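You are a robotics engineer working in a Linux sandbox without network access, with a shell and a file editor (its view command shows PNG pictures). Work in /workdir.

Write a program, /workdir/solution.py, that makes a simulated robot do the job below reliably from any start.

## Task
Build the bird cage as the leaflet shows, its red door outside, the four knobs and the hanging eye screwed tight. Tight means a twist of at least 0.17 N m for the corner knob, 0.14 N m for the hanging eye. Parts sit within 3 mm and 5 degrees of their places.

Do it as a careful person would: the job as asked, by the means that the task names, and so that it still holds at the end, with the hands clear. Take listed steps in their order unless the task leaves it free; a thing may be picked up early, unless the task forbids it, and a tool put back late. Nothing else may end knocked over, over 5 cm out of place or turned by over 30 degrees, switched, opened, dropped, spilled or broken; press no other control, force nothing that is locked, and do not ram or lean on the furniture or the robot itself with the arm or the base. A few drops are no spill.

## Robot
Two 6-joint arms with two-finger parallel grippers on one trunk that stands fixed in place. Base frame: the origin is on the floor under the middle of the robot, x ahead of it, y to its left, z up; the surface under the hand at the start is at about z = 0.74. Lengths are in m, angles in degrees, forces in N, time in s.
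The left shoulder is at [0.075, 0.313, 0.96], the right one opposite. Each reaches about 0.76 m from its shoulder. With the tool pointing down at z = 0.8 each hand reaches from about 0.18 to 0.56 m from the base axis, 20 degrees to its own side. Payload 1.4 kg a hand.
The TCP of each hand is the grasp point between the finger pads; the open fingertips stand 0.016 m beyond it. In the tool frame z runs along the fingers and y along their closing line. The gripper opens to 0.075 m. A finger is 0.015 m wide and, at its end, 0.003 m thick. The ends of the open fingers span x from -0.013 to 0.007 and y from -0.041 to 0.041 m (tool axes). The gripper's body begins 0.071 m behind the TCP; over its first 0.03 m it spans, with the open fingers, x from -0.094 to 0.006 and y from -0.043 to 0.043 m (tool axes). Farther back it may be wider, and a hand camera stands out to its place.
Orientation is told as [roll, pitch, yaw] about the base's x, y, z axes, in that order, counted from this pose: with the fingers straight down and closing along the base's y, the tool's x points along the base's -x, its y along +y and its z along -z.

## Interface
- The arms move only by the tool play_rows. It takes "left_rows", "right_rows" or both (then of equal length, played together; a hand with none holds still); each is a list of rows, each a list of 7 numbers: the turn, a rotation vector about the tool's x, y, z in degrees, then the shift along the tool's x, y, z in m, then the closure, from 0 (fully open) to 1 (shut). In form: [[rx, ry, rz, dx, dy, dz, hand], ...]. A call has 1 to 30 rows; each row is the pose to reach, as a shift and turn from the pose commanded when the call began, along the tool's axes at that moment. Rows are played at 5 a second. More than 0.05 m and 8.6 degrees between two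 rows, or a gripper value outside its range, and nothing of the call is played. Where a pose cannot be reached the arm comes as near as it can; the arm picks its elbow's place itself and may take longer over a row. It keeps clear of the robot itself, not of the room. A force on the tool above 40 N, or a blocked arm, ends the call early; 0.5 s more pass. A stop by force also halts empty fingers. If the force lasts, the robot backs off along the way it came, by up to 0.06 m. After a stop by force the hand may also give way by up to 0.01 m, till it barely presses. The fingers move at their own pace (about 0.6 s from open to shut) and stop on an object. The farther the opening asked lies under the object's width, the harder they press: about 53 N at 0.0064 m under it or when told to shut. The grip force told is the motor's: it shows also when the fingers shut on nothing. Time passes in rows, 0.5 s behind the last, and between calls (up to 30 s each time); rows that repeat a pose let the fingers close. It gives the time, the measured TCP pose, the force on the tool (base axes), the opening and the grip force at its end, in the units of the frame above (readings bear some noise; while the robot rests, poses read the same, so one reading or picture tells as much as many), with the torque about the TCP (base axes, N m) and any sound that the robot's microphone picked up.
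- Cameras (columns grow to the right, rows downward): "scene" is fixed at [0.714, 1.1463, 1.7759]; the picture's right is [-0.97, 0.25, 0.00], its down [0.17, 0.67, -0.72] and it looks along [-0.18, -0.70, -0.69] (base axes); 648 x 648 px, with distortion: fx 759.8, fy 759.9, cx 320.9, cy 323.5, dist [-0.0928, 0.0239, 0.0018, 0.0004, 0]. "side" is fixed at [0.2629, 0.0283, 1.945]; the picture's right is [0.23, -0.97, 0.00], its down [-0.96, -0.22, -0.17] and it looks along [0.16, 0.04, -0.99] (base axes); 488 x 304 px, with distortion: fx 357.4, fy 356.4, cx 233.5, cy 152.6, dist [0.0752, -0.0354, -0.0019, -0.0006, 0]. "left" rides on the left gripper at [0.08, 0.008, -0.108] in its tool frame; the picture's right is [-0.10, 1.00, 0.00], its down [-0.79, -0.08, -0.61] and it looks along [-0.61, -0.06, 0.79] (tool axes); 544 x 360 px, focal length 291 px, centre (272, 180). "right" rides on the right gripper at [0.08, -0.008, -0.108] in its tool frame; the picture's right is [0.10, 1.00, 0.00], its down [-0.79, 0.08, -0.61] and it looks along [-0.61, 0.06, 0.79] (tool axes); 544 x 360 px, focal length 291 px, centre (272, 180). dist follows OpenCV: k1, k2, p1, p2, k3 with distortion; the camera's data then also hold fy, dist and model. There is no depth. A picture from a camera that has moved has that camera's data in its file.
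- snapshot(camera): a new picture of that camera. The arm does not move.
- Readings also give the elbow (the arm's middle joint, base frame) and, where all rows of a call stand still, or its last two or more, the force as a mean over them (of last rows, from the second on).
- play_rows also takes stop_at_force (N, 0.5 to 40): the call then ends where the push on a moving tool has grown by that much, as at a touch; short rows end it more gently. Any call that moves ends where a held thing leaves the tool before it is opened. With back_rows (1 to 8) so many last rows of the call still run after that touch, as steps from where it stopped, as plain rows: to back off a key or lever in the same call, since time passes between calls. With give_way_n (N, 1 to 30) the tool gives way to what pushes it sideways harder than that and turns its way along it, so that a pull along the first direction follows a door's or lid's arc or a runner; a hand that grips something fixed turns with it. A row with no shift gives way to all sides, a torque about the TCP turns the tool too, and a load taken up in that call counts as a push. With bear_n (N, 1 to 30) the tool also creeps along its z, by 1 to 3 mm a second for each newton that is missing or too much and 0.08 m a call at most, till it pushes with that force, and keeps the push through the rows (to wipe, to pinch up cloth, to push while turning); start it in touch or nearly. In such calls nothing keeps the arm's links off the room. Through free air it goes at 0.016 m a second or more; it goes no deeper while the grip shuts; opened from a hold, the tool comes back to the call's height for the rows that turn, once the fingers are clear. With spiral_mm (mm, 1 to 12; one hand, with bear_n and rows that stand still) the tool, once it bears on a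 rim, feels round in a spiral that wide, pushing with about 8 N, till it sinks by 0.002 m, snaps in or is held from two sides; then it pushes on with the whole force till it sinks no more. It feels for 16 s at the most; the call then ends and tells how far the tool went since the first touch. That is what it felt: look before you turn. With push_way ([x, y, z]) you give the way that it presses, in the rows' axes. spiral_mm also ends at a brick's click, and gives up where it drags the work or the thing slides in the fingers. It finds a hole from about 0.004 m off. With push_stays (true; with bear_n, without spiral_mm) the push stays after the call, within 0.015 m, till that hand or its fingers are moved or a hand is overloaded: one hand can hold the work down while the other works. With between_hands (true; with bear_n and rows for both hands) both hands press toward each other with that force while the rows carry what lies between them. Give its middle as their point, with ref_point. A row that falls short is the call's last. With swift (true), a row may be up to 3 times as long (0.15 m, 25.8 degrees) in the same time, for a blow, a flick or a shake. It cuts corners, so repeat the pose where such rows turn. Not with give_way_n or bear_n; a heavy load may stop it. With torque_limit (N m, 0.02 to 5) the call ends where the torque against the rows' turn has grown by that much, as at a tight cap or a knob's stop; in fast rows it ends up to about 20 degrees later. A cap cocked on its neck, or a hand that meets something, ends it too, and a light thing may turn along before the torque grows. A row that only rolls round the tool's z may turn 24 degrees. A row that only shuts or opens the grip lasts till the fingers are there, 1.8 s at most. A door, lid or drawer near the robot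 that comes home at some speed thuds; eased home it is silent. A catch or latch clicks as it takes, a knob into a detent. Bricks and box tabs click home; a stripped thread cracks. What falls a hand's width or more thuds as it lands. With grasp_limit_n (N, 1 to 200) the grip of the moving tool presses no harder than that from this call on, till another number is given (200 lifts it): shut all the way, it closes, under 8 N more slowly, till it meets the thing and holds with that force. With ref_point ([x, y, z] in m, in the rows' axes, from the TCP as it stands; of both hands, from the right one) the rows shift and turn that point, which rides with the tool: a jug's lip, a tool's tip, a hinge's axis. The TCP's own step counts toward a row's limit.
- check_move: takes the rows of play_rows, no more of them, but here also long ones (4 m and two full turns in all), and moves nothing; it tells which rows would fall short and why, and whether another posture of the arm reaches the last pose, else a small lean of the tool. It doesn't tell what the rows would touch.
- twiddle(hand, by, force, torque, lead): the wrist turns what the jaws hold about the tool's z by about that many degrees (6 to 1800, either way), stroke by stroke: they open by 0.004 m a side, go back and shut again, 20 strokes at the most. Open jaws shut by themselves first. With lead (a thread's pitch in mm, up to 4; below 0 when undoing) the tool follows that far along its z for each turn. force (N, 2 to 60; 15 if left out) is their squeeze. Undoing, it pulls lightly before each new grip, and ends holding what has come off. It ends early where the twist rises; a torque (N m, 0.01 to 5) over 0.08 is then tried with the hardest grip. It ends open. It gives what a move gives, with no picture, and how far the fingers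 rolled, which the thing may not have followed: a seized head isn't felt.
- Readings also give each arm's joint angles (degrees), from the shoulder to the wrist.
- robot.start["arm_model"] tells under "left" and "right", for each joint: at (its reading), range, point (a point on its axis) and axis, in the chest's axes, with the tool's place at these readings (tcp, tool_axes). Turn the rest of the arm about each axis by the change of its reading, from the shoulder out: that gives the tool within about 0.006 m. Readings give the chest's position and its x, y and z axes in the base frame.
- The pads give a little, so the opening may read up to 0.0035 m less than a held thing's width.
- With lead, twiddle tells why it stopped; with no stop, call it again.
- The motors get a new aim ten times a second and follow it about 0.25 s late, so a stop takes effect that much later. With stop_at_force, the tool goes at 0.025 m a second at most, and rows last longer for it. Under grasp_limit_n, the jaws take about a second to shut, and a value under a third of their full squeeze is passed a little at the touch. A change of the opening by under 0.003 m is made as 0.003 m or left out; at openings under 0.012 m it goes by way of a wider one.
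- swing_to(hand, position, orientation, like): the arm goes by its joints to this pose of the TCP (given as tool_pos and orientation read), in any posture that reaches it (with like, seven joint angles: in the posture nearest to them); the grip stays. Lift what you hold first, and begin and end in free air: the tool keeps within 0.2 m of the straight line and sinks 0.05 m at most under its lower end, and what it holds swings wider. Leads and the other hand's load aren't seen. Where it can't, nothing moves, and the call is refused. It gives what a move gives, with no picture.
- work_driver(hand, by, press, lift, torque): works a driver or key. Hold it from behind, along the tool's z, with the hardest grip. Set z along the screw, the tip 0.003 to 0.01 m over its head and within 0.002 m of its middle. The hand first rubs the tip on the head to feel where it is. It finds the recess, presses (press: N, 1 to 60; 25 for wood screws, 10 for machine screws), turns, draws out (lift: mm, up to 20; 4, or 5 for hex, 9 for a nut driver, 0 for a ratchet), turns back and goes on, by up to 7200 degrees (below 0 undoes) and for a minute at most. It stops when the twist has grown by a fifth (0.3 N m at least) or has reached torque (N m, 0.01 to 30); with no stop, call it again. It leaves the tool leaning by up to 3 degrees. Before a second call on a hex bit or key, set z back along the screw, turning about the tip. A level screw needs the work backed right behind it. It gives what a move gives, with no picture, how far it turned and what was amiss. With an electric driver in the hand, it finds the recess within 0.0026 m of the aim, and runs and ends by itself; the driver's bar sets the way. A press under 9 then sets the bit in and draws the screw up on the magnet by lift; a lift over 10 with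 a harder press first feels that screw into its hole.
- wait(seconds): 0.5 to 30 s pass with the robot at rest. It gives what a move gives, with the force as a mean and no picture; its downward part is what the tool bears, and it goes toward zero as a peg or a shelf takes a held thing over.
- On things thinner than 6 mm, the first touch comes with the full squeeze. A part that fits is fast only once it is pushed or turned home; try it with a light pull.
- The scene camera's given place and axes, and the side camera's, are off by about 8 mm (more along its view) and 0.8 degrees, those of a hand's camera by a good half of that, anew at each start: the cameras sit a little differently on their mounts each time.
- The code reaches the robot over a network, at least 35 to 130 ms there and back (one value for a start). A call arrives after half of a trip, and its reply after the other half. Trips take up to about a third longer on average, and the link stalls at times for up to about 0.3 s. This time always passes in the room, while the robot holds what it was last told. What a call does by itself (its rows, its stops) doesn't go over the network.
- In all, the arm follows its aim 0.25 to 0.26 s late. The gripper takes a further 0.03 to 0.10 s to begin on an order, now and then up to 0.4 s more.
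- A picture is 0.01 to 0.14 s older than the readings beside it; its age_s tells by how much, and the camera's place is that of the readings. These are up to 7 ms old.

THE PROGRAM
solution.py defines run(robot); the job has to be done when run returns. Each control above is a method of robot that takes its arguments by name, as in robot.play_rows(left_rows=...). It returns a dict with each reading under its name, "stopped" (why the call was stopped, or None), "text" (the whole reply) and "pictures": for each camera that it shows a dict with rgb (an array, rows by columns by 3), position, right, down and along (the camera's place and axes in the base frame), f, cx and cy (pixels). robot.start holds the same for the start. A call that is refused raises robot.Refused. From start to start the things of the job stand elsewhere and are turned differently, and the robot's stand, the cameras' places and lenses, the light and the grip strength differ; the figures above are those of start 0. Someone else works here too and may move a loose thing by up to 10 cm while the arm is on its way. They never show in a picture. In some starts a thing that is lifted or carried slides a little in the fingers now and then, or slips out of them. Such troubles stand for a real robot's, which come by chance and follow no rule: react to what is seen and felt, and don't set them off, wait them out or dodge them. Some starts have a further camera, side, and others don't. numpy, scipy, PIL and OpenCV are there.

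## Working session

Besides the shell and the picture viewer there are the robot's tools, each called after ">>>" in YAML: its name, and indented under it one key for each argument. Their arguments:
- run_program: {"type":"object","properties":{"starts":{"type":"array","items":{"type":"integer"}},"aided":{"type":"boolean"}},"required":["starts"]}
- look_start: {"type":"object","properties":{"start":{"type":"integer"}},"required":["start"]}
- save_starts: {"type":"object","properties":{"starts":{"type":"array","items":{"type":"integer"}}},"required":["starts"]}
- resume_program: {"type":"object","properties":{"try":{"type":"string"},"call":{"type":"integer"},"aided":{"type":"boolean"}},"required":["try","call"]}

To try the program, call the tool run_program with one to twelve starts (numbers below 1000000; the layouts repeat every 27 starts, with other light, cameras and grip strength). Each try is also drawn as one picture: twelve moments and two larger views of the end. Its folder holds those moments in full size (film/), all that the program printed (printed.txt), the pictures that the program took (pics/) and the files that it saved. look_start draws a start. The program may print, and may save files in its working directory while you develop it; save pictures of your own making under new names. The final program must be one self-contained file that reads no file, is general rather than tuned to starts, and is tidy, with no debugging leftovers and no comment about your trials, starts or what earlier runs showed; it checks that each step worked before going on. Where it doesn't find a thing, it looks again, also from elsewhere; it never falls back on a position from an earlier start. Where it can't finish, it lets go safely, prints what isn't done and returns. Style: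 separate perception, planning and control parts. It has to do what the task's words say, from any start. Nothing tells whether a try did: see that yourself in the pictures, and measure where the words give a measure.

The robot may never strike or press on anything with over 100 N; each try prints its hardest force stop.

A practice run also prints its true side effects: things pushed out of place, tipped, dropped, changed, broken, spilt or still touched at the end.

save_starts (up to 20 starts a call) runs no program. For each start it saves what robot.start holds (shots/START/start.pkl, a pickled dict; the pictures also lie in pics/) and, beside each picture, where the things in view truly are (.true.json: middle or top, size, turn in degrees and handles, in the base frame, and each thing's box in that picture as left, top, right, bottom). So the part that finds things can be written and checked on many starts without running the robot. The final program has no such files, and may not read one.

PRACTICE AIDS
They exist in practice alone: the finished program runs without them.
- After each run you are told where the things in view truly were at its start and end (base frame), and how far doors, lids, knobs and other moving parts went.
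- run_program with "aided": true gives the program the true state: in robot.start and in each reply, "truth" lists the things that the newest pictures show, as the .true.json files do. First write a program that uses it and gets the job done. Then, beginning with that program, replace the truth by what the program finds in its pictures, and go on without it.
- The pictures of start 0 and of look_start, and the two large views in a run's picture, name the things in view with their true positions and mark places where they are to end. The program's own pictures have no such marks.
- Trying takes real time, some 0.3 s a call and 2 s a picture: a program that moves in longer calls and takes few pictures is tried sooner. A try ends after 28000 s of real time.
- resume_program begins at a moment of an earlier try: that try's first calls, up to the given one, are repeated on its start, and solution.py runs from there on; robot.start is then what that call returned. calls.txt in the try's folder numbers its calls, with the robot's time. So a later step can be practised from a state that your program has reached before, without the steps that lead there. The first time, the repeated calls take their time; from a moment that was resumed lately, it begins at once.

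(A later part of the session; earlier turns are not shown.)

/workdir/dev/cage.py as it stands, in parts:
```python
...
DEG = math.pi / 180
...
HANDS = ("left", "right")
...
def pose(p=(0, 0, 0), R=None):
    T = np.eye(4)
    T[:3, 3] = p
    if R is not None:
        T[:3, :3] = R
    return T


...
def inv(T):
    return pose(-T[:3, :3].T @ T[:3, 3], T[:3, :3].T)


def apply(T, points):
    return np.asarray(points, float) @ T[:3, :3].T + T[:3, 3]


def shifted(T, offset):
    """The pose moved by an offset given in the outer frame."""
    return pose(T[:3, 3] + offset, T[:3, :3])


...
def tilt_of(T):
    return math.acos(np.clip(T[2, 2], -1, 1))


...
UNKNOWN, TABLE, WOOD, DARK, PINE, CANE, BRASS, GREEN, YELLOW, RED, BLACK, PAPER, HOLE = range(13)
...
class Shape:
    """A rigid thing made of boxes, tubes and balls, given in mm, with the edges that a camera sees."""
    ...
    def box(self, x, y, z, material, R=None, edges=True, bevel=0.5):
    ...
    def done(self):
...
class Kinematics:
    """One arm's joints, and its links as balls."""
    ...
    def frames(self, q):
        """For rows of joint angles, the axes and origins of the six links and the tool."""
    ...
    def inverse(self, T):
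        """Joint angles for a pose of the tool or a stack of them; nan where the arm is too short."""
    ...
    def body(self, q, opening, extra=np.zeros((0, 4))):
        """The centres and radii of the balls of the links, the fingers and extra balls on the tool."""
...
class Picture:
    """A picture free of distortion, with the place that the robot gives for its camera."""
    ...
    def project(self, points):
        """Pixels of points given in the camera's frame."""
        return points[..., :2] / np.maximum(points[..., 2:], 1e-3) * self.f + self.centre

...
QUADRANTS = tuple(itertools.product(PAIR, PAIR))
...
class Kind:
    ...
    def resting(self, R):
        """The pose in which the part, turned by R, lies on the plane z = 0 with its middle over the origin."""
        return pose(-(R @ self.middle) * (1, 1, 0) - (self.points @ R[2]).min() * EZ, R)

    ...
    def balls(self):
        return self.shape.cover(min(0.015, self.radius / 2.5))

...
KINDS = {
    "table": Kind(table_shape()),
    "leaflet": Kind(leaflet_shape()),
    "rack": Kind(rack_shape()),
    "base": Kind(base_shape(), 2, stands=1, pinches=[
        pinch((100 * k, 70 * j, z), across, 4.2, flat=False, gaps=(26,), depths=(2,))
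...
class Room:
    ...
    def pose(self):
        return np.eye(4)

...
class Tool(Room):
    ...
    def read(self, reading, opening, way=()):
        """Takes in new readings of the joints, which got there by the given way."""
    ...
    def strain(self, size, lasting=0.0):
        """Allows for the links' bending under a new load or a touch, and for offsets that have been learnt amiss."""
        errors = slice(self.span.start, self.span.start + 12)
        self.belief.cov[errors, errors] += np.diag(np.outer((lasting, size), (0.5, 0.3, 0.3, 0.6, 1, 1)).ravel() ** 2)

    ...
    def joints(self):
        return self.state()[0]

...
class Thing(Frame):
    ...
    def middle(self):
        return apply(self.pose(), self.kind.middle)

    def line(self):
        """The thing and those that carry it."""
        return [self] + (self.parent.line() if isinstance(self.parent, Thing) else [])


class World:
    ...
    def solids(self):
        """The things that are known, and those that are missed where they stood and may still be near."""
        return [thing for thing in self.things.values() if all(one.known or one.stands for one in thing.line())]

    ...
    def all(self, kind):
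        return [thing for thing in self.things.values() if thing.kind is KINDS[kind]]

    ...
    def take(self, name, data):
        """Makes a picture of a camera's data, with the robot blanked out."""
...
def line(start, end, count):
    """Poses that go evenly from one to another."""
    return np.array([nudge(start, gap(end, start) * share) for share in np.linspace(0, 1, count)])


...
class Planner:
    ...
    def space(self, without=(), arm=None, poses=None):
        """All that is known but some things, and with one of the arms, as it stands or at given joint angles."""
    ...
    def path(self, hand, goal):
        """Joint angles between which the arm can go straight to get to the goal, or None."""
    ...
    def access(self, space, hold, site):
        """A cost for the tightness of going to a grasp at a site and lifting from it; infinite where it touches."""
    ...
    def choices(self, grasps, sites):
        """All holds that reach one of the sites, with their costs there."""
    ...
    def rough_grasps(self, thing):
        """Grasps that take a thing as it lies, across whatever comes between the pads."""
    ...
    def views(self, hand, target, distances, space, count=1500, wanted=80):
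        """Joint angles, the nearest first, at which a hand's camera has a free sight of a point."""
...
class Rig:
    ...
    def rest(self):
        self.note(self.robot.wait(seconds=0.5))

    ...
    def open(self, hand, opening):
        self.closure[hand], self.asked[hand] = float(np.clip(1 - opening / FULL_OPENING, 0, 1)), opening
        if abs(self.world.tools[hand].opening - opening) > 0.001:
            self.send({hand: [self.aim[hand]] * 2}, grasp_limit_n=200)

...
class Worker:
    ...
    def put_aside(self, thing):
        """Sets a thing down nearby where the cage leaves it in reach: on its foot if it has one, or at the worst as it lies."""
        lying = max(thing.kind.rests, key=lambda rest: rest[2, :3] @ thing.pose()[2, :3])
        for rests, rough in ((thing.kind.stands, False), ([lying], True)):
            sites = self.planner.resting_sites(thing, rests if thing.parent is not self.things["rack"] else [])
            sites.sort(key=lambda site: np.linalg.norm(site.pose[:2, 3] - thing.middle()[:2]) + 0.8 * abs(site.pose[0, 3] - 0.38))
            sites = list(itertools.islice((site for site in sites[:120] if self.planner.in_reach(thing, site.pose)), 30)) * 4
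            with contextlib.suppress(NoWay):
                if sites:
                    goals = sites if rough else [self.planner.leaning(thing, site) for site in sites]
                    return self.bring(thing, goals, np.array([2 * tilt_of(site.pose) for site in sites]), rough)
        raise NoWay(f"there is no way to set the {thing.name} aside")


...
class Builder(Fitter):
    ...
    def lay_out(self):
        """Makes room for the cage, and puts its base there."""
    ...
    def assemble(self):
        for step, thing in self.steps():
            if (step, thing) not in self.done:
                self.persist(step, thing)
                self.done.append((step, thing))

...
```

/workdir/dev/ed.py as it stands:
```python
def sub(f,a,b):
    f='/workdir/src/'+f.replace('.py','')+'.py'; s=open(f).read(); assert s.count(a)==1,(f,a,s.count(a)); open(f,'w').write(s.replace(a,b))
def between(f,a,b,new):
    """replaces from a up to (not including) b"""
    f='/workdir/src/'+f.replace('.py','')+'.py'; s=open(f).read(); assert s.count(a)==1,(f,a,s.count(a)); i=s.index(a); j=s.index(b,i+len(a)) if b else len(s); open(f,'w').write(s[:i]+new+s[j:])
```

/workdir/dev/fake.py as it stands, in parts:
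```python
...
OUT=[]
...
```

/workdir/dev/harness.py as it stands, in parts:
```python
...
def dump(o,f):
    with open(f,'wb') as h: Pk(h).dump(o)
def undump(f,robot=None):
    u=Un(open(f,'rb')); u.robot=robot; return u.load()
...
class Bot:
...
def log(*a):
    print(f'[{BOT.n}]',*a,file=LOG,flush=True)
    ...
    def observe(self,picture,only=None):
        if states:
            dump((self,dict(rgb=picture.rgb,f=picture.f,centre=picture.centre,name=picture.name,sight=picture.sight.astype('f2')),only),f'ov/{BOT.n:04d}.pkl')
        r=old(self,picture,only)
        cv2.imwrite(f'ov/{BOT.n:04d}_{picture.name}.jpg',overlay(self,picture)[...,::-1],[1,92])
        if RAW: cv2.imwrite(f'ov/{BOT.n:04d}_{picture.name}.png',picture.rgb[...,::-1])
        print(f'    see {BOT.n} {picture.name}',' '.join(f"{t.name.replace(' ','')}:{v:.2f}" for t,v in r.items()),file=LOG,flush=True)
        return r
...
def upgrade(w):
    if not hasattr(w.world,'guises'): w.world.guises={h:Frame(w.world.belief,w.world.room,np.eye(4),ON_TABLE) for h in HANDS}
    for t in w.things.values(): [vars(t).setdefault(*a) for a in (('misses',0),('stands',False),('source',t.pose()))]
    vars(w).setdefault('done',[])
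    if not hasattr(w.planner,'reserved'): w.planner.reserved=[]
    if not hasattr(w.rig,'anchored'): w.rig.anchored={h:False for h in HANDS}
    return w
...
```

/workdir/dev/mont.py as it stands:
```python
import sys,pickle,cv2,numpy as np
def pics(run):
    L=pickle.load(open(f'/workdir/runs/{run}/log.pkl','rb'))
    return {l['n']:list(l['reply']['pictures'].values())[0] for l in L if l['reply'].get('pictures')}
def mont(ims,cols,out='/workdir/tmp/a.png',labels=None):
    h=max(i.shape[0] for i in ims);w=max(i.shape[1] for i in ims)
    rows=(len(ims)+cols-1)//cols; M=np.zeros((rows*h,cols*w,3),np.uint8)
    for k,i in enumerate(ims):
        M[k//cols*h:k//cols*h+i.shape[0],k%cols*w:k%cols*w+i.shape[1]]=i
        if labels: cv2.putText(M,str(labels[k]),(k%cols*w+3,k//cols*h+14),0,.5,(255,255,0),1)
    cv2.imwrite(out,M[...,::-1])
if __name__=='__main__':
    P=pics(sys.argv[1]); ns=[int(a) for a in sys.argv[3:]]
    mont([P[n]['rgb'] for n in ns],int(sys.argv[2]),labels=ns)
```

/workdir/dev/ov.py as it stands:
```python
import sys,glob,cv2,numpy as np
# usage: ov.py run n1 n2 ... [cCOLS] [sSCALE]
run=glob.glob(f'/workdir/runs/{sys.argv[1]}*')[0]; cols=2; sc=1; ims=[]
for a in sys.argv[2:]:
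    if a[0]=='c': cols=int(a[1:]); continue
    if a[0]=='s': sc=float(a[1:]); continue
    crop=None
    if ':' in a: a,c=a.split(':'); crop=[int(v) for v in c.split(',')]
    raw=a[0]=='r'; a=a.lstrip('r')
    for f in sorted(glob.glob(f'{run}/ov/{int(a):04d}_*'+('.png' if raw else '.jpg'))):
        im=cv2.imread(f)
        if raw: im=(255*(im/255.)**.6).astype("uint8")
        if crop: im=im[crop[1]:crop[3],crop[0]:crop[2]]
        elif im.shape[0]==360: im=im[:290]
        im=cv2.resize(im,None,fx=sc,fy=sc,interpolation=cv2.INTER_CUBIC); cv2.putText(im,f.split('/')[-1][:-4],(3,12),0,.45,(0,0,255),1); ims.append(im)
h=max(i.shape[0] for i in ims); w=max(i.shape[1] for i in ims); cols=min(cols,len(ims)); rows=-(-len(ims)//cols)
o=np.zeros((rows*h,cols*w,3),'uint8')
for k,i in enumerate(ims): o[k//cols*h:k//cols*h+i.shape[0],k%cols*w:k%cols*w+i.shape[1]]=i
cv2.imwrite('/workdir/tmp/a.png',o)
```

```bash
cd /workdir/dev; sort -k2 -n ../tmp/mem.txt | tail -1; cat > lay.py <<'E'
from env import *
cage.checkpoint=lambda *a:0; cage.mm=mm; cage.show=show; cage.tru=lambda *a:''; cage.log=lambda *a:0
def layouts():
    o={}
    for d in sorted(glob.glob('/workdir/runs/0[3-9]*')):
        if d.split('/')[-1][:3]<'034' or not os.path.exists(d+'/log.txt'): continue
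        l=[x for x in open(d+'/log.txt') if 'CHECKPOINT survey' in x]
        if l: o[int(d.split('start')[-1])%27]=(d,int(l[0][1:].split(']')[0]))
    return dict(sorted(o.items()))
def load(k):
    d,n=layouts()[k]; w=upgrade(undump(f'{d}/ck/{n}.pkl')); w.tag=k; return w
if __name__=='__main__':
    for k,(d,n) in layouts().items():
        w=load(k)
        print(k,d.split('/')[-1],' '.join((f"{t.name[0]}({t.middle()[0]*1e3:.0f},{t.middle()[1]*1e3:.0f},{math.degrees(math.atan2(t.pose()[1,2],t.pose()[0,2])):.0f}{'' if tilt_of(t.pose())>1 else 'U'})" if t.known else t.name+'?') for t in w.world.all('knob')+w.world.all('eye')))
E
python lay.py; ./S 039_start58; grep -v '^    see' ../runs/039_start58/log.txt | tail -12 | cut -c1-120
```

```text
22:26:18 2667 1317 9.13
0 036_start27 k(320,186,-37) k(372,101,-9) k(379,256,-112) k(348,41,-19) e(637,-400,162)
1 036_start28 k(339,32,-11) k(644,11,79) k(389,78,74) k(382,177,-102) e(388,-358,167)
2 036_start29 k(360,-72,-37) k(430,117,54) k(362,20,82) k(523,119,167) e(336,-501,83)
3 036_start30 k(379,84,-135) k(704,45,167) k(326,161,-25) k(323,307,-81) e(596,-403,12)
4 039_start58 k(382,-41,16) k(254,287,95) k(295,-5,-155) k(543,-43,-146) e(667,-343,38)
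5 039_start59 k(467,-301,144) k(277,-19,-107) k(288,75,177) k(271,137,-116) e(632,-473,-130)
6 039_start60 k(376,-139,2) k(411,-10,125) k(322,75,-110) k(327,12,-19) e(521,-537,16)
7 039_start61 k(348,5,-164) k(318,144,167) k(613,90,171) k(497,203,-172) e(395,-370,93)
8 039_start62 k(309,22,-15) k(292,164,131) k(269,244,116) k(270,443,-108) e(589,-409,52)
9 039_start63 k(689,88,-99) k(386,44,95) k(322,-38,-145) k(283,266,0U) e(478,-354,-69)
10 034_start37 k(408,-186,50) k(494,29,160) k(466,-85,-16) k(390,-98,-166) e(616,-562,-98)
11 034_start38 k(683,44,-14) k(689,189,65) k(426,130,8) k(372,510,-12) e(423,3,106)
12 034_start39 k(281,216,-40) k(266,368,-168) k(332,47,179) k(657,210,-73) e(330,-72,100)
13 034_start40 k(409,82,124) k(419,-55,72) k(440,212,134) k(735,77,-1) e(559,-373,173)
14 034_start41 k(347,-53,-54) k(617,13,106) k(629,112,-33) k(338,140,-78) e(651,-439,-29)
15 034_start42 k(545,298,26) k(443,-43,19) k(522,-32,-27) k(646,12,-9) e(450,-387,-111)
16 034_start43 k(414,66,69) k(490,-1,-105) k(360,248,-172) k(419,-114,149) e(454,-524,128)
17 034_start44 k(293,-194,-90) k(660,-46,94) k(359,-373,-17) knob 4? e(423,-406,42)
18 038_start45 k(354,-106,72) k(633,-89,124) k(683,9,165) k(309,309,46) e(446,-390,2)
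19 038_start46 k(639,-83,-5) k(305,-27,68) k(338,45,-144) k(312,205,-36) e(432,-380,93)
20 038_start47 k(644,47,82) k(332,-66,-41) k(590,84,-124) k(301,72,34) e(389,-358,46)
21 038_start48 k(664,26,-166) k(334,26,-126) k(380,94,68) k(389,-86,-179) e(397,-417,-171)
22 038_start49 k(432,-91,58) k(346,256,-58) k(372,-117,-55) k(434,96,-48) e(486,-445,-50)
23 039_start50 k(550,159,45) k(462,33,-83) k(369,248,-29) k(661,129,-1) e(341,-250,7)
24 039_start51 k(486,-9,-25) k(380,65,-34) k(307,88,-141) k(328,290,41) e(606,-426,158)
25 039_start52 k(641,20,124) k(301,181,122) k(371,51,180) k(360,119,-47) e(441,-313,-77)
26 039_start53 k(480,118,72) k(475,27,-3) k(283,302,142) k(367,188,-95) e(421,-422,-152)
== 039_start58
[154] found eye [ 666.59 -342.61  747.04] [ 0.    0.   22.33] 101;[154] survey;

[134]    poor True 7 0.17
[134]    retry 7 roof 1.19 2.09
[139]    poor False 7 0.12
[141]    poor True 7 0.12
[141]    retry 7 knob 4 0.83 2.78
[148]    poor False 6 0.12
[150]    poor True 6 0.13
[150]    retry 6 roof 0.75 3.18
[154]    score eye 18.5 [ 667. -343.  747.] 101
[154] found eye [ 666.59 -342.61  747.04] [ 0.    0.   22.33] 101
[154] CHECKPOINT survey 492s 426r 92c 365M 274m
[154] END
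```

```bash
cd /workdir/dev; python - <<'E'
s=open('fake.py').read()
s=s.replace("from env import *","from lay import *")
s=s[:s.index("if __name__")]+'''if __name__=='__main__':
  import re
  for k in sys.argv[1:]:
    w=load(int(k)); w.__class__=Fake; w.sw=[]; OUT.clear(); t0=time.time(); w.planner.reserved=[]; w.planner.surveyed=True
    try: w.lay_out(); w.assemble()
    except Trouble as t: OUT.append('STOP '+str(t))
    print(k,f'{time.time()-t0:.0f}s',' '.join(w.sw),'|',re.sub(r'\\[-?\\d+,-?\\d+,-?\\d+\\]','',';'.join(OUT).replace('>seat','').replace("'",'').replace('knob ','k').replace('>table','>T')),flush=True)
'''
open('fake.py','w').write(s)
E
cat > knobs.py <<'E'
from lay import *
def count(w,t,space,grasps):
    P=w.planner; site=Site(t.pose(),.03,'table'); holds,costs=P.choices(grasps,[site]); n=0
    o=np.random.default_rng(0).permutation(len(holds))[:150]
    return len(holds),sum(P.access(space,holds[i],site)<math.inf for i in o)*max(len(holds)//150,1)
for k,name in ((18,'knob 2'),(19,'knob 1'),(20,'knob 1'),(22,'knob 4'),(1,'knob 2'),(13,'knob 4'),(3,'knob 2'),(15,'knob 4'),(11,'knob 1')):
    w=load(k); t=w.things[name]; P=w.planner; t0=time.time(); r=P.rough_grasps(t)
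    print(k,name,(t.middle()*1e3).round(),'normal',count(w,t,P.space([t]),t.kind.grasps),'rough',len(r),r is t.kind.grasps,count(w,t,P.space([t]),r),'no base',count(w,t,P.space([t,w.things['base']]),r),'bare',count(w,t,P.space([x for x in w.things.values() if x.kind.pinches]),r),round(time.time()-t0))
E
python knobs.py
```

```text
18 knob 2 [633. -89. 752.] normal (177, 0) rough 2993 False (2797, 144) no base (2797, 1890) bare (2797, 2142) 1
19 knob 1 [639. -83. 752.] normal (84, 0) rough 2826 False (2703, 126) no base (2703, 2034) bare (2703, 2268) 1
20 knob 1 [644.  47. 752.] normal (195, 0) rough 1686 False (1645, 300) no base (1645, 1090) bare (1645, 1140) 1
22 knob 4 [434.  96. 752.] normal (438, 4) rough 4671 False (4908, 640) no base (4908, 736) bare (4908, 2528) 2
1 knob 2 [644.  11. 752.] normal (234, 0) rough 2748 False (2804, 954) no base (2804, 1638) bare (2804, 1908) 1
13 knob 4 [735.  77. 752.] normal (9, 0) rough 66 False (49, 0) no base (49, 32) bare (49, 32) 0
3 knob 2 [704.  45. 752.] normal (12, 0) rough 63 False (55, 0) no base (55, 41) bare (55, 41) 1
15 knob 4 [646.  12. 752.] normal (90, 6) rough 2233 False (2459, 1120) no base (2459, 1856) bare (2459, 2016) 1
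11 knob 1 [683.  44. 752.] normal (54, 6) rough 833 False (785, 95) no base (785, 630) bare (785, 635) 1
```

```bash
cd /workdir/dev; python - <<'E'
from ed import *
sub('j_job',"""        lying = max(thing.kind.rests, key=lambda rest: rest[2, :3] @ thing.pose()[2, :3])
        for rests, rough in ((thing.kind.stands, False), ([lying], True)):
""","""        lying = ([rest @ twin for rest in thing.kind.rests for twin in thing.kind.twins] if isinstance(thing.parent, Tool)
                 else [thing.kind.resting(thing.pose()[:3, :3])])
        for rests, rough in ((thing.kind.stands, False), (lying, True)):
""")
E
python -c "import env"; (python fake.py 18 19 20 22 1 13 3 15 23 24 25 26 4 > ../tmp/f1.txt 2>&1 &); timeout 570 python fake.py 0 2 5 6 7 8 9 10 11 12 14 16 17 21 > ../tmp/f2.txt 2>&1; cat ../tmp/f1.txt ../tmp/f2.txt | cut -c1-420
```

```text
18 70s r140 l110 r150 l140 l90 | [ 0.4 -0. ];k2 8.3 rp43>T;(rough);(rough);(rough);c0.9;Bl[10  7 15]p30 r[-10  -7  15]p60 up35;k3 10.0 rp52>T;(rough);short 2 8.4 lp41>air rp60;doorway 7.1 lp94>air rp60;door 8.6 lp47>T;(rough);door 7.1 lp81>air rp15;k3 6.5 rp21>T rp75
19 40s l90 r150 r130 l140 r90 | [ 0.4 -0. ];k1 8.4 rp47>T;(rough);k4 7.6 lp36>T;(rough);c1.0;Bl[-10  -7  15]p30 r[10  7 15]p60 up35;short 2 8.5 lp69>air rp60;doorway 6.7 lp88>air rp60;door 7.6 lp55>T;(rough);door 7.5 lp95>air rp15
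20 74s r130 r140 l90 l140 r90 | [0.4  0.01];k1 8.7 lp43>T;(rough);k3 35.5 lp52>T lp41>T lp90>air rp30>T;k4 14.2 lp70>air rp5>T;c1.0;Bl[10 -7 15]p45 r[-10   7  15]p45 up35;doorway 6.7 lp107>air rp60;door 7.0 lp76>air rp0;(rough)
22 31s r140 l80 r150 l140 r90 | [ 0.41 -0.03];k1 8.4 rp49>T rp10>T;k4 7.8 lp45>T;(rough);door 9.4 lp29>T;(rough);c4.8;Bl[-10   7  15]p45 r[-10  -7   7]p60 up35;short 2 13.4 lp52>air rp83>air lp60;doorway 7.1 lp83>air rp45;door 6.9 lp91>air rp15
1 56s r120 l140 l120 l150 l90 | [0.4  0.01];k2 8.0 rp52>T;(rough);k3 7.3 lp32>T lp11>T;c1.7;Bl[10  7 15]p45 r[-10  -7  15]p60 up35;doorway 6.9 lp79>air rp60;door 7.5 lp81>air rp30
13 88s r130 r140 l140 l90 l90 | [0.42 0.  ];k3 8.1 lp56>T;(rough);(rough);(rough);(rough);(rough);c1.5;Bl[-10  -7  15]p60 r[10  7 15]p60 up35;k4 9.8 lp52>T;(rough);door 8.1 lp0>T;(rough);short 2 10.5 lp88>air rp60;doorway 7.2 lp92>air rp60;door 7.1 lp72>air rp30;k4 7.7 lp30>T lp90
3 98s l100 r150 r150 l140 r90 | [0.4 0. ];(rough);(rough);k3 7.2 lp18>T;(rough);c1.3;Bl[10  7 15]p30 r[-10  -7  15]p60 up35;k2 10.3 lp52>T;(rough);short 2 8.2 lp64>air rp60;doorway 7.0 lp98>air rp60;door 8.7 lp72>air rp30;k3 7.4 lp1>T;(rough);k3 14.1 lp84>air rp30;eye 12.0 rp103>air lp75
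15 43s l110 r140 r150 l140 l90 | [0.4 0. ];k4 9.7 lp45>T rp49>T;c1.4;Bl[10  7 15]p45 r[-10  -7  15]p45 up35;(rough);(rough);FAIL door;k1 7.7 lp45>T rp75;k3 5.9 rp30>T rp75;eye 12.4 rp19>T rp4>T rp75
0 40s l90 r130 r140 l140 l90 | [0.4 0. ];k2 13.5 rp63>air lp35>T;c1.7;Bl[10  7 15]p45 r[-10  -7  15]p60 up35;doorway 7.1 lp62>air rp60;door 7.5 lp91>air rp0;(rough);eye 9.3 rp49>T;(rough)
2 51s l100 r140 r130 l150 l90 | [ 0.4 -0. ];k1 39.6 rp50>air lp15>T lp98>air rp30>T;k2 37.5 lp69>air rp10>T rp95>air lp15>T;k3 13.1 lp53>air rp35>T;c2.6;Bl[10  7 11]p60 r[-10  -7  15]p45 up35;short 2 8.4 lp41>air rp60;doorway 7.0 lp95>air rp60;door 6.2 lp89>air rp15
5 17s l90 r130 r140 l140 r90 | [ 0.4 -0. ];c1.6;Bl[-10   7  15]p30 r[10 -7 15]p45 up35;short 2 8.7 lp51>air rp60;doorway 6.6 lp98>air rp60;door 6.7 lp94>air rp15
6 15s r140 l100 r150 l150 r90 | [ 0.4  -0.04];c1.3;Bl[10  7 15]p60 r[-10  -7  15]p60 up35;doorway 6.9 lp83>air rp45;door 6.2 lp87>air rp15;eye 18.6 rp86>air lp35>T lp45
7 119s r130 l110 r140 l150 l90 | [0.4 0. ];k2 7.1 rp49>T lp3>T;k3 7.4 lp20>T lp20>T;(rough);k4 9.2 lp12>T;(rough);c0.8;Bl[10 -7 15]p45 r[-10   7  15]p30 up35;doorway 6.7 lp88>air rp60;door 8.9 lp37>T;(rough);door 6.8 lp91>air rp15;k4 7.3 lp35>T;(rough)
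8 35s l90 r140 r130 l140 l90 | [0.4 0. ];k1 14.4 rp52>air lp18>T;c1.0;Bl[10  7 15]p45 r[-10  -7  15]p60 up35;doorway 6.9 lp104>air rp60;door 6.3 lp98>air rp15;k4 7.3 lp0>T;(rough)
9 75s l100 r140 r150 l140 r90 | [0.4 0. ];(rough);(rough);k2 7.7 rp22>T;(rough);c1.0;Bl[-10  -7  15]p45 r[10  7 15]p60 up35;k1 8.5 lp52>T;(rough);short 2 8.4 lp48>air rp60;doorway 7.1 lp109>air rp60;door 6.8 lp100>air rp15;k3 5.9 rp15>T rp45
10 19s r140 l80 r150 l140 r90 | [ 0.41 -0.03];c1.7;Bl[10  7 15]p60 r[-10  -7  15]p60 up35;short 2 9.8 lp75>air rp45;doorway 7.3 lp71>air rp60;door 6.3 lp69>air rp30;eye 8.8 rp39>T;(rough);eye 7.9 rp4>T rp60
11 46s l100 r140 r150 l140 r90 | [0.4 0. ];(rough);(rough);c1.3;Bl[-10  -7  15]p45 r[10  7 15]p60 up35;k2 8.4 lp50>T;(rough);FAIL cup 2;short 2 13.1 lp80>air rp67>air lp45;doorway 7.1 lp84>air rp60;door 6.7 lp69>air rp15
12 40s l110 r140 l140 r150 l90 | [0.4  0.02];k4 8.5 lp48>T;(rough);c1.3;Bl[10  7 15]p45 r[-10  -7  15]p30 up35;cup 1 13.8 rp98>air lp45;doorway 6.7 lp97>air rp60;door 6.6 lp82>air rp30;k2 6.2 lp0>T lp45
14 53s l90 r130 r150 l140 l90 | [0.4  0.02];k2 8.5 lp46>T;(rough);c1.0;Bl[10 -7 15]p45 r[-10   7  15]p30 up35;doorway 6.8 lp100>air rp60;door 10.3 lp49>T;(rough);door 6.7 lp63>air rp30;k3 8.0 lp30>T lp75;eye 6.7 rp34>T rp75
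16 17s r140 l80 r150 l140 r90 | [ 0.41 -0.03];c3.7;Bl[10  7 15]p60 r[-10   7  15]p45 up55;short 2 10.2 lp80>air rp45;doorway 7.5 lp72>air rp60;door 7.4 lp83>air rp30
17 21s r130 l100 r150 l90 | [0.4 0. ];k2 8.6 rp48>T;(rough);(rough);c0.9;Bl[-10  -7  15]p45 r[10  7 15]p60 up35;short 2 8.3 lp67>air rp60;doorway 7.1 lp101>air rp45;door 6.3 lp85>air rp30;FAIL k4
21 17s r130 r140 l140 l110 r90 | [0.4  0.02];k1 11.1 rp49>T;(rough);k3 12.7 lp45>air rp8>T;c1.1;Bl[-10  -7  15]p30 r[10  7 15]p60 up35;short 2 8.2 lp86>air rp60;doorway 7.0 lp88>air rp60;door 12.5 lp54>T lp70>air rp30
```

```bash
cd /workdir/dev; tail -n +9 ../tmp/f1.txt | cut -c1-400; ./L 038_start45 230 | awk -F'[][]' '$2>=130 && $2<=192' | grep -v '^\[[0-9]*\]    \(left\|right\) ' | head -40; ./L 038_start45 200 | awk -F'[][]' '$2>=937' | cut -c1-170 | head -70
```

```text
23 75s l110 r140 r130 l140 l90 | [0.41 0.01];k1 7.9 lp54>T;(rough);k4 7.7 lp54>T;(rough);c5.3;Bl[-10   7  15]p45 r[-10  -7  11]p45 up35;cup 2 5.7 rp45>T rp15;short 2 13.2 lp84>air rp67>air lp45;doorway 7.1 lp88>air rp60;door 6.0 lp86>air rp15;k3 7.3 lp22>T;(rough)
[130]   judge [array([0.68, 0.38])]
[130]   left [-0.7 -0.4 -0.0 | -0.7 -0.3 0.5] ERR [-0.8 -0.2 -0. ] tilt e0.8 t0 yaw e0.5 t1 true [ 0.  0. 28.]
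[130] CHECKPOINT tray 398s 356r 117c 359M 230m
[130] route cup 1 1.4 r[0,0,21]p45>seat
[133] MOVED cup [ 451. -470.  755.] 79.0 0 from estimate 74
[134]    retry 1 cup 1 0.01 0.13
[134]    score cup 1 6.3 [ 459. -480.  755.] 0
[134]    retry 1 cup 1 0.13 0.7
[134] TROUBLE the cup 1 is not as it was thought to be
[134] route cup 1 1.5 r[0,0,21]p45>seat
[140] at [0.1 0.0 -0.8 | 0.1 0.1 -0.1] -1.0
[142]     right 0.63 ERR [ 3.1  1.1 -0.7] tilt e2.7 t0 yaw e20.3 t10 true [431.9 216.8  43. ]
[142] hold [-1.1 0.4 -0.1 | -0.1 -2.0 0.4]
[145]    retry 1 cup 1 0.23 0.49
[145]     right 0.49 ERR [-2.4  2.2 -0.4] tilt e5.1 t3 yaw e0.3 t-6 true [-58.   27.8  71. ]
[145] hold [5.7 0.2 0.5 | -0.2 5.4 -0.2]
[145] CHECKPOINT over 432s 373r 120c 359M 230m
[146] NOTE right hand out of reach, approached as far as the arm can row 8 (row 8: the arm would meet the other arm; short by 0.011 m and 1.0 degrees)
[147] TROUBLE the right arm was stopped: it would meet the robot
[149] route cup 1 0.5 r[0,0,21]p48>seat
[151]     right 0.4 ERR [-2.5  2.6  0.6] tilt e0.7 t1 yaw e0.1 t-6 true [-55.5  26.6  65. ]
[151] hold [-0.4 0.0 0.2 | -0.0 -0.3 -0.1]
[151] CHECKPOINT over 440s 377r 120c 359M 230m
[152] NOTE right hand out of reach, approached as far as the arm can row 11 (row 11: the arm would meet the other arm; short by 0.005 m and 0.0 degrees)
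[152] hover [1.0 -0.3 21.6 | 0.1 -0.1 0.1]
[152] views 0 []
[153]     left -1 ERR [-1.9  2.6  0.6] tilt e0.1 t1 yaw e0.1 t-6 true [-57.1  28.2  55. ]
[154]     right 0.42 ERR [-1.9  2.3  0.5] tilt e0.3 t1 yaw e0.1 t-6 true [-57.1  28.2  55. ]
[154]   doubt 2.13
[154] views 0 []
[155]     left -1 ERR [-1.9  2.3  0.5] tilt e0.3 t1 yaw e0.1 t-6 true [-57.1  28.2  55. ]
[156]     right 0.43 ERR [-1.8  2.2  0.5] tilt e0.4 t1 yaw e-0.1 t-6 true [-57.1  28.2  55. ]
[156]   doubt 2.04
[156] views 0 []
[157]     left -1 ERR [-1.8  2.2  0.5] tilt e0.4 t1 yaw e-0.1 t-6 true [-57.1  28.2  55. ]
[158]     right 0.43 ERR [-1.8  2.1  0.5] tilt e0.5 t1 yaw e-0.1 t-6 true [-57.1  28.2  55. ]
[158]   doubt 1.97
[158]   seen [1.2 -0.6 21.5 | 0.5 -0.0 -0.1]
[159] NOTE right hand out of reach, approached as far as the arm can row 14 (row 14: the arm would meet the other arm; short by 0.006 m and 0.0 degrees)
[160] TROUBLE the right arm was stopped: it would meet the robot
[943] at [-0.0 0.1 0.5 | 0.0 -0.1 0.0] -0.3
[945]    poor False 7 0.23
[947]    poor True 7 0.23
[947]    retry 7 base 1.59 1.64
[947]     right 0.57 TRUTH?
[947] hold [-1.1 -0.0 -0.6 | 0.1 -1.0 -0.3]
[949]     right 0.47 TRUTH?
[949] hold [0.0 -0.1 0.0 | 0.2 -0.1 -0.6]
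[949] CHECKPOINT over 2260s 1854r 216c 359M 241m
[950] hover [0.5 -0.5 22.0 | -0.4 -0.1 0.1]
[950] views 8 [0.86 0.86 0.86 0.87 0.87]
[953]     left 0.53 TRUTH?
[954]     right 0.37 TRUTH?
[954]   doubt 0.79
[954] views 5 [0.69 0.7  0.7  0.7  0.71]
[956]     left 0.54 TRUTH?
[957]     right 0.35 TRUTH?
[957]   doubt 0.69
[957]   seen [0.6 -1.0 22.1 | -0.4 -0.0 0.6]
[958] down [1.4 0.4 6.6 | 0.3 -0.5 -0.5]
[959]     left 0.49 TRUTH?
[960]    retry 1 knob 1 0.22 0.24
[960]    retry 1 knob 1 0.22 0.25
[960]     right 0.22 TRUTH?
[960]   seen [1.3 0.1 6.5 | 0.9 0.4 -0.5]
[961] bottom [1.0 -0.9 6.2 | 0.3 -0.2 -0.1] [-4.3, -2.9, -1.2]
[962]     left 0.43 TRUTH?
[963]    retry 1 knob 1 0.2 0.25
[963]    retry 1 knob 1 0.2 0.26
[963]     right 0.2 TRUTH?
[963]   seen [1.1 -0.0 6.5 | 0.7 0.4 -0.2]
[967]   judge [array([0.57, 0.35])]
[967]   left [0.4 0.6 5.3 | 0.8 0.4 0.0] TRUTH?
[967] strokes right 30 -59.99999999999999 140.0
[973] STOPPED stopped in row 18 (right hand): the torque grew by the amount asked; the commanded pose is now the measured one
[973]  stroke 0 23.5 98 0.05 1 [1.3 -0.5 -0.7 | -0.1 0.4 -0.0] [1.8, 0.1, 1.6]
[974]    extra 1.78
[976]       [0.5 0.4 5.3 | 0.3 -0.3 -166.9]
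[978] STOPPED stopped in row 9 (right hand): the torque grew by the amount asked; the commanded pose is now the measured one
[978]  stroke 1 24.2 99 0.12 2 [0.9 -0.4 0.1 | -0.3 -0.1 0.0] [0.3, -1.4, 1.2]
[983]   screwed 2 [0.4 0.5 5.1 | 0.5 2.3 -156.6]
[983] TROUBLE the knob 1 does not come tight on its seat
[984] strokes right 30 -59.99999999999999 140.0
[991]  stroke 0 24.2 140 0.08 0 [0.6 -0.4 -3.3 | -0.2 -0.2 0.0] [-2.8, -3.2, -0.6]
[993]       [0.3 0.7 4.8 | 0.1 -0.2 158.6]
[994]  stroke 1 24.2 140 0.07 0 [-0.5 0.4 -0.8 | -0.1 0.0 0.0] [-3.0, -2.7, -0.5]
[996]  stroke 2 23.8 140 0.08 0 [-0.7 0.9 -0.6 | -0.1 0.2 -0.0] [-0.1, -1.9, -2.5]
[998]  stroke 3 23.5 140 0.06 0 [0.4 -0.0 0.3 | -0.3 0.2 0.0] [-2.6, -4.0, -0.7]
[1000]       [0.4 0.6 4.1 | -0.6 0.5 159.0]
[1001]  stroke 4 23.5 140 0.06 0 [-0.1 0.4 0.2 | -0.5 0.1 0.0] [-2.8, -3.6, 0.0]
[1003]  stroke 5 23.8 140 0.07 0 [0.4 0.0 -0.0 | -0.3 0.3 -0.0] [-2.4, -3.2, 0.4]
[1005]  stroke 6 23.8 140 0.01 0 [1.1 -0.2 0.2 | -0.0 0.5 -0.0] [1.8, 0.1, 0.5]
[1007]       [0.3 0.7 3.0 | -0.4 0.1 159.7]
[1008]  stroke 7 24.0 140 0.03 0 [-0.7 0.7 -0.6 | 0.2 0.5 -0.0] [-3.2, -4.5, 0.4]
[1010] MOVED base [397.   7. 838.] -110.0 0 from estimate 10
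[1010]  stroke 8 24.0 140 0.09 0 [-0.6 0.8 -0.2 | -0.0 0.5 -0.0] [-5.8, -6.1, -0.3]
[1012]  stroke 9 24.2 140 0.05 0 [0.8 -0.4 -0.9 | -0.1 0.5 -0.0] [-5.2, -6.0, 0.5]
[1014]       [0.3 0.7 2.2 | -0.1 0.2 157.7]
[1015]  stroke 10 24.4 140 0.03 0 [-0.3 0.6 -0.4 | 0.0 0.3 -0.0] [-3.2, -3.2, 0.6]
[1017]  stroke 11 24.4 140 0.08 0 [0.0 1.0 -0.7 | -0.1 0.5 -0.0] [-3.4, -4.4, 0.0]
[1019]  stroke 12 24.4 140 0.1 0 [0.3 0.3 -0.3 | -0.2 0.3 -0.0] [-2.9, -3.1, 0.1]
[1021]       [0.2 0.8 1.3 | 0.0 0.6 159.1]
[1022]  stroke 13 24.2 140 0.04 0 [0.4 0.7 -0.5 | -0.3 0.3 -0.0] [-2.5, -3.3, -0.3]
[1024] STOPPED stopped in row 7 (right hand): the torque grew by the amount asked; the commanded pose is now the measured one
[1024]  stroke 14 23.8 22 0.0 1 [0.4 -0.2 0.5 | 0.0 -0.4 0.0] [-2.3, -0.3, -1.0]
[1025]    extra 0.27
[1027] STOPPED stopped in row 5 (right hand): the torque grew by the amount asked; the commanded pose is now the measured one
[1027]  stroke 15 24.4 1 0.04 2 [1.1 -1.2 0.7 | 0.2 -0.3 0.0] [-4.2, 0.3, -2.1]
[1032]   screwed 2 [0.0 0.7 0.3 | 0.4 0.3 -56.8]
[1032] CHECKPOINT knob 1 2556s 2150r 222c 359M 241m
```

```bash
cd /workdir/dev; cat > meet.py <<'E'
from lay import *
for f in glob.glob('/workdir/runs/038_start45/ck/T1[4-8]*.pkl')+glob.glob('/workdir/runs/038_start45/ck/T509.pkl')+glob.glob('/workdir/runs/038_start47/ck/T258.pkl')+glob.glob('/workdir/runs/038_start45/ck/T983.pkl'):
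    w=undump(f); a,b=[t.arm.body(t.joints(),t.opening) for t in w.tools.values()]
    D=cdist(a[0][0],b[0][0])-a[1][:,None]-b[1]; L=np.r_[w.tools['left'].arm.link,[7]*(len(D)-len(w.tools['left'].arm.link))]
    o=[]
    for i in (1,2,3,6,7):
        for j in (1,2,3,6,7):
            d=D[L==i][:,L==j].min()
            if d<.09: o.append(f'{i}-{j}:{d*1e3:.0f}')
    i,j=np.unravel_index(D.argmin(),D.shape)
    print(f[-22:],*o,'|',(w.tools['left'].arm.balls[i]*1e3).round() if L[i]<7 else 'f',(w.tools['right'].arm.balls[j]*1e3).round() if L[j]<7 else 'f')
E
python meet.py; python ov.py 038_start45 965 976 983 s1 c2
```

```text
38_start45/ck/T189.pkl 3-2:49 3-3:62 6-2:42 6-3:25 6-6:58 7-2:45 7-3:22 7-6:19 7-7:69 | f [ -44.    0. -172.   31.]
38_start45/ck/T147.pkl 3-2:30 3-3:25 3-6:74 6-2:61 6-3:9 6-6:32 7-2:70 7-3:43 7-6:10 7-7:29 | [  88.    8. -118.   19.] [-60.   0.  72.  36.]
38_start45/ck/T172.pkl 3-2:49 3-3:61 6-2:45 6-3:27 6-6:59 7-2:49 7-3:26 7-6:25 7-7:67 | f [ -44.    0. -172.   31.]
38_start45/ck/T160.pkl 3-2:48 3-3:58 6-2:45 6-3:26 6-6:56 7-2:49 7-3:26 7-6:24 7-7:65 | f [ -44.    0. -172.   31.]
38_start45/ck/T509.pkl 2-3:51 3-2:85 3-3:26 3-6:83 6-3:18 6-6:33 6-7:37 7-3:80 7-6:44 7-7:46 | [ -44.    0. -172.   31.] [-60.   0.  72.  36.]
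38_start47/ck/T258.pkl 6-2:34 6-3:18 6-6:62 7-2:34 7-3:16 7-6:55 | f [ 0. 12.  0. 36.]
38_start45/ck/T983.pkl 3-1:72 3-6:85 6-6:25 7-6:3 7-7:59 | f [  88.   -8. -118.   19.]
```

View /workdir/tmp/a.png

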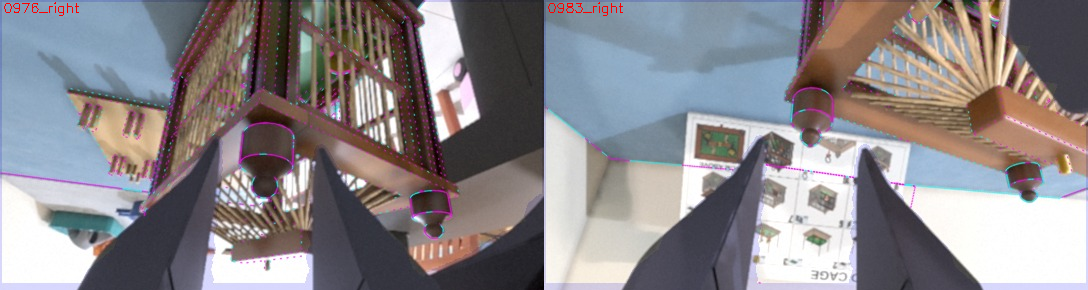

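```bash
cd /workdir/dev; cat > t1.py <<'E'
from lay import *
w=undump('/workdir/runs/038_start45/ck/T160.pkl'); t=w.things['cup 1']; P=w.planner; tool=w.tools['right']
print(tool.joints()/DEG, tool.pose(), [ (x.name,x.middle()) for x in w.world.solids() if not x.known])
poses=np.array([shifted(tool.pose(),z*EZ) for z in np.linspace(-.02,.02,5)])
sp=P.space(arm='right',poses=tool.arm.inverse(poses)); print(np.isnan(sp.centres).any())
for d in ((.12,.29),(.25,.42)):
    print(len(P.views('left',t.pose()[:3,3],d,sp,6000,200)[0]),len(P.views('left',t.pose()[:3,3],d,P.space(),6000,200)[0]))
print(tool.arm.frames(tool.joints())[1][0])
E
python t1.py; ./L 038_start45 200 | awk -F'[][]' '$2>=574 && $2<=600' | cut -c1-170;  ./L 038_start48 200 | awk -F'[][]' '$2>=596 && $2<=668' | grep -v poor | cut -c1-150
```

```text
[ 47.84  37.93 106.88  -9.31 105.9   16.04] [[-0.61 -0.43  0.67  0.44]
 [-0.29  0.9   0.32  0.04]
 [-0.74 -0.   -0.68  0.81]
 [ 0.    0.    0.    1.  ]] []
False
0 43
133 216
[[ 0.07 -0.31  0.96]
 [ 0.08 -0.3   0.96]
 [ 0.19 -0.18  1.17]
 [ 0.32 -0.04  1.  ]
 [ 0.35  0.    0.95]
 [ 0.35  0.    0.95]
 [ 0.44  0.04  0.81]]
[574]   judge [array([0.32, 0.32])]
[574]   left [-1.1 0.2 -0.1 | 0.4 0.1 -0.3] ERR [-0.8  1.2  0.6] tilt e0.4 t0 yaw e-0.3 t0 true [ -0.1 -75.6  98. ]
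[574] CHECKPOINT doorway 1227s 876r 174c 359M 241m
[574] route door inf NONE
[574] TROUBLE there is no way to bring the door to its place
[575] route door inf NONE
[575] route door 8.7 l[-1,-2,50]p48>table
[583] MOVED door [652. 464. 772.] -54.0 90 from estimate 26
[583] at [-1.0 1.7 0.8 | -0.1 -0.2 -0.2] -60.1
[584] MOVED door [650. 476. 756.] -69.0 72 from estimate 25
[584] TROUBLE the left hand missed the door
[585] MOVED door [655. 493. 745.] -73.0 69 from estimate 9000
[596]    score door 21.8 [657. 484. 744.] 69
[596] found door [656.79 483.76 744.49] [660.54 453.84 749.28] 69
[596] route door 12.4 l[0,0,56]p39>table l[0,0,56]p54>air r[0,-14,59]p30>seat
[596]   judge [array([0.44, 0.44])]
[596]   left [-0.7 -0.6 -0.2 | 0.1 -0.0 -0.0] ERR [0.8 1.3 0.5] tilt e0.1 t0 yaw e-0.0 t0 true [ -1.5 -76.2  98. ]
[596] CHECKPOINT doorway 1306s 882r 133c 416M 229m
[610]    score knob 1 14.7 [ 459. -360.  752.] 90
[610] found knob 1 [ 459.41 -360.06  752.  ] [ 449.29 -359.22  752.07] 90
[610] route door 12.7 l[0,0,56]p54>table l[0,0,56]p72>air r[0,-14,59]p30>seat
[617] at [0.1 1.1 -15.0 | -0.6 0.8 2.1] 8.7
[618] TROUBLE the left hand missed the door
[630]    score door 19.5 [657. 452. 752.] 69
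[630] found door [656.56 451.89 752.49] [657.8  453.18 749.04] 69
[630] route door 12.2 l[0,0,56]p54>table l[0,0,33]p78>air r[0,-14,59]p30>seat
[632]    retry 1 door 0.22 0.28
[632]    score door 3.6 [687. 511. 744.] 69
[632]    retry 1 door 0.22 0.47
[632] TROUBLE the door is not as it was thought to be
[632] route door inf NONE
[632] TROUBLE there is no way to bring the door to its place
[632] route door inf NONE
[632] route door 9.2 l[-2,0,47]p49>table
[635]    retry 1 door 0.01 0.02
[635]    score door 4.4 [666. 440. 744.] 69
[635]    retry 1 door 0.01 0.44
[635] TROUBLE the door is not as it was thought to be
[635] route door 14.5 l[0,0,56]p54>table l[0,0,56]p96>air r[0,-14,59]p15>seat
[642] at [-1.1 0.0 -14.0 | -0.1 1.1 1.2] 8.7
[643] TROUBLE the left hand missed the door
[655]    score door 18.9 [658. 450. 752.] 69
[655] found door [657.77 450.34 752.49] [657.36 450.44 749.66] 69
[655] route door 15.2 l[0,0,56]p39>table l[0,0,56]p73>air r[0,-14,59]p30>seat
[661] at [1.1 1.1 -12.5 | -0.5 1.1 1.0] -1.0
[663]     left 0.67 ERR [-1.8 -2.6  2.6] tilt e66.9 t61 yaw e-15.2 t-15 true [-497.2  119.2   57. ]
[663] hold [-3.5 -0.3 -0.4 | -0.0 -1.6 0.7]
[665]     left 0.66 ERR [-2.1 -2.8  2.1] tilt e68.8 t63 yaw e29.2 t29 true [-537.7  -60.1   36. ]
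[665] hold [-0.2 -0.1 0.0 | 0.0 -0.2 0.1]
```

```bash
cd /workdir/dev; ls ../runs/038_start48/ov | awk -F_ '$1>=610 && $1<=663' | tr '\n' ' '; ls ../runs/038_start45/ov | awk -F_ '$1>=574 && $1<=586' | tr '\n' ' '; python ov.py 038_start48 613 615 640 659 s1.2 c2; cp ../tmp/a.png ../tmp/b.png;  python ov.py 038_start45 579 581 s1.2 c2; python -c "
import cv2,numpy as np
a,b=cv2.imread('/workdir/tmp/b.png'),cv2.imread('/workdir/tmp/a.png'); cv2.imwrite('/workdir/tmp/a.png',np.vstack([a,b]))"
```

```text
0610_side.jpg 0613_left.jpg 0615_left.jpg 0621_left.jpg 0623_left.jpg 0627_left.jpg 0629_scene.jpg 0630_side.jpg 0632_left.jpg 0635_left.jpg 0638_left.jpg 0640_left.jpg 0646_left.jpg 0648_left.jpg 0652_left.jpg 0654_scene.jpg 0655_side.jpg 0657_left.jpg 0659_left.jpg 0663_left.jpg 0574_left.jpg 0574_right.jpg 0579_left.jpg 0581_left.jpg 
```

View /workdir/tmp/a.png

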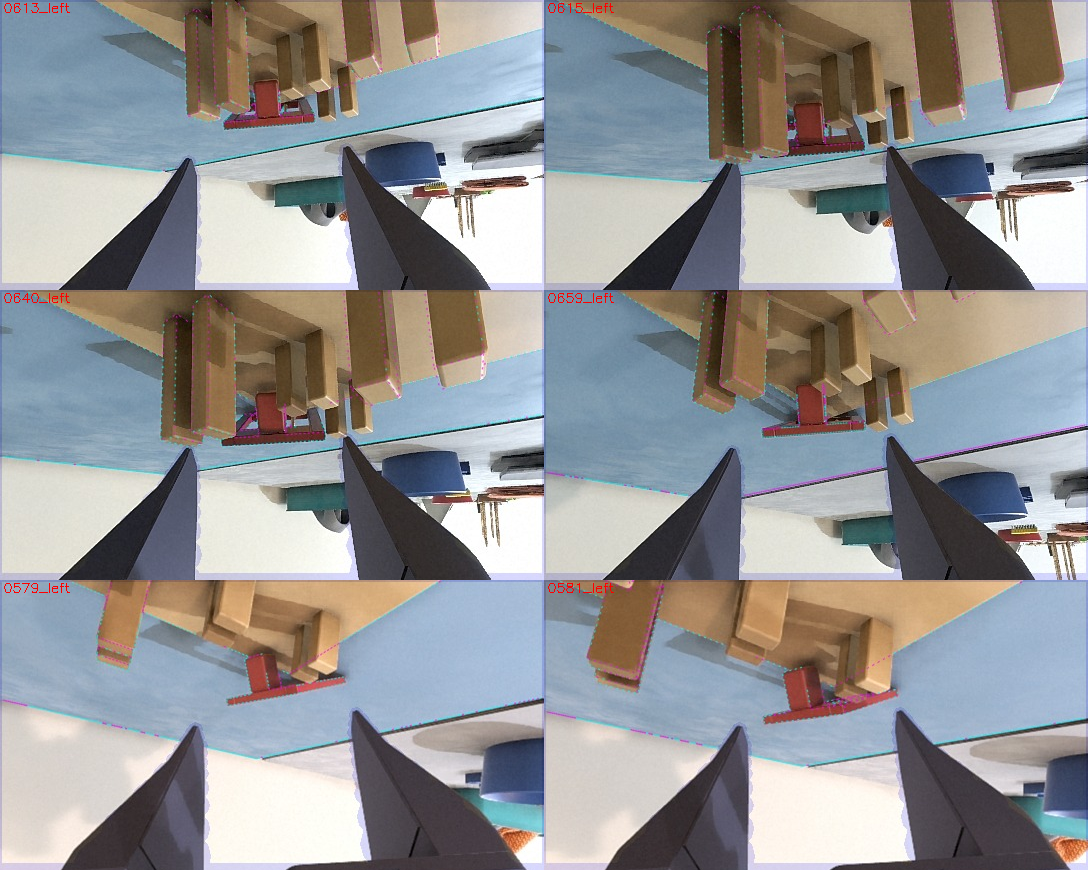

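```bash
cd /workdir/dev; ls ../runs/038_start45/pics | grep png | awk -F_ '$1>=574 && $1<=600' | tr '\n' ' '; ls ../runs/038_start48/pics | grep png | awk -F_ '$1>=610 && $1<=665' | tr '\n' ' '; cat ../runs/038_start45/pics/579_left.json 2>/dev/null | head -c 600; cat >> env.py <<'E'
def replay(w,run,n,cam):
    """the picture of a run's call, with the arm's reading taken from its camera data"""
    d=glob.glob(f'/workdir/runs/{run}*')[0]; j=json.load(open(f'{d}/pics/{n:03d}_{cam}.json')); j['rgb']=cv2.imread(f'{d}/pics/{n:03d}_{cam}.png')[...,::-1].copy()
    if cam in HANDS:
        k=Kinematics(cam); w.tools[cam].read(k.inverse(Picture(j).given@inv(k.mount)),w.tools[cam].opening)
    return w.world.take(cam,j)
E
```

```text
574_right.png 575_left.png 577_right.png 578_left.png 581_left.png 582_right.png 587_left.png 589_left.png 593_left.png 596_left.png 599_right.png 611_left.png 613_left.png 617_left.png 620_left.png 624_right.png 626_right.png 634_right.png 638_left.png 639_right.png 641_left.png 642_right.png 644_left.png 645_right.png 648_left.png 649_right.png 654_right.png 656_right.png 660_right.png 663_scene.png 664_side.png 
```

```bash
cd /workdir/dev; python - <<'E'
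s=open('env.py').read()
s=s[:s.index('def replay')]+'''def replay(w,run,n):
    """the picture of a run's call, with the arm's reading taken from its camera data"""
    d=glob.glob(f'/workdir/runs/{run}*')[0]; calls=[int(l[1:].split()[0]) for l in open(d+'/trace.txt') if l[0]=='#' and ' snapshot ' in l]
    fs=sorted((f for f in glob.glob(d+'/pics/*.png') if not f.split('/')[-1].startswith('000')),key=lambda f:int(f.split('/')[-1].split('_')[0]))
    if len(fs)!=len(calls): print('COUNT',len(fs),len(calls))
    f=fs[calls.index(n)]; cam=f[:-4].split('_')[-1]; j=json.load(open(f[:-4]+'.json')); j['rgb']=cv2.imread(f)[...,::-1].copy()
    if cam in HANDS:
        k=Kinematics(cam); w.tools[cam].read(k.inverse(Picture(j).given@inv(k.mount)),w.tools[cam].opening)
    return w.world.take(cam,j)
'''
open('env.py','w').write(s)
E
cat > t2.py <<'E'
from lay import *
ims=[]
cand=Shape()
yc,h=145,28
for k,j in QUADRANTS: cand.box((2.8*j,9.6*j),(yc+16.5*k,yc+28*k),(8,h),PINE)
cand.done()
for run,ck,n in (('038_start45','T584',579),('038_start48','T643',640),('038_start48','T643',659),('038_start45','T584',593)):
    w=undump(f'/workdir/runs/{run}/ck/{ck}.pkl')
    try: p=replay(w,run,n)
    except ValueError: continue
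    w.tools['left'].strain(.3*DEG); print(w.world.observe(p).values())
    T=inv(p.place)@w.things['rack'].pose(); K=3
    im=cv2.resize(p.rgb,None,fx=K,fy=K,interpolation=cv2.INTER_CUBIC)
    for S,c in ((cand,(0,255,0)),(KINDS['rack'].shape,(255,0,0))):
      for a,b in zip(S.line_a,S.line_b):
        q=p.project(apply(T,np.array([a,b])))
        if np.abs(q).max()<2000: cv2.line(im,*[tuple(((x+.5)*K).astype(int)) for x in q],c,1)
    ims.append(im[0:170*K,150*K:400*K]); pickle.dump((T,p.rgb,p.f,p.centre),open(f'/tmp/peg{len(ims)}.pkl','wb'))
cv2.imwrite('/workdir/tmp/a.png',np.vstack([np.hstack(ims[:2]),np.hstack((ims+ims)[2:4])])[...,::-1])
E
python t2.py
```

```text
dict_values([0.8280112980468421, 0.6295343328781758])
dict_values([0.925822692605205, 0.5185770400264067])
dict_values([0.9122454661118452, 0.5837361160073894])
```

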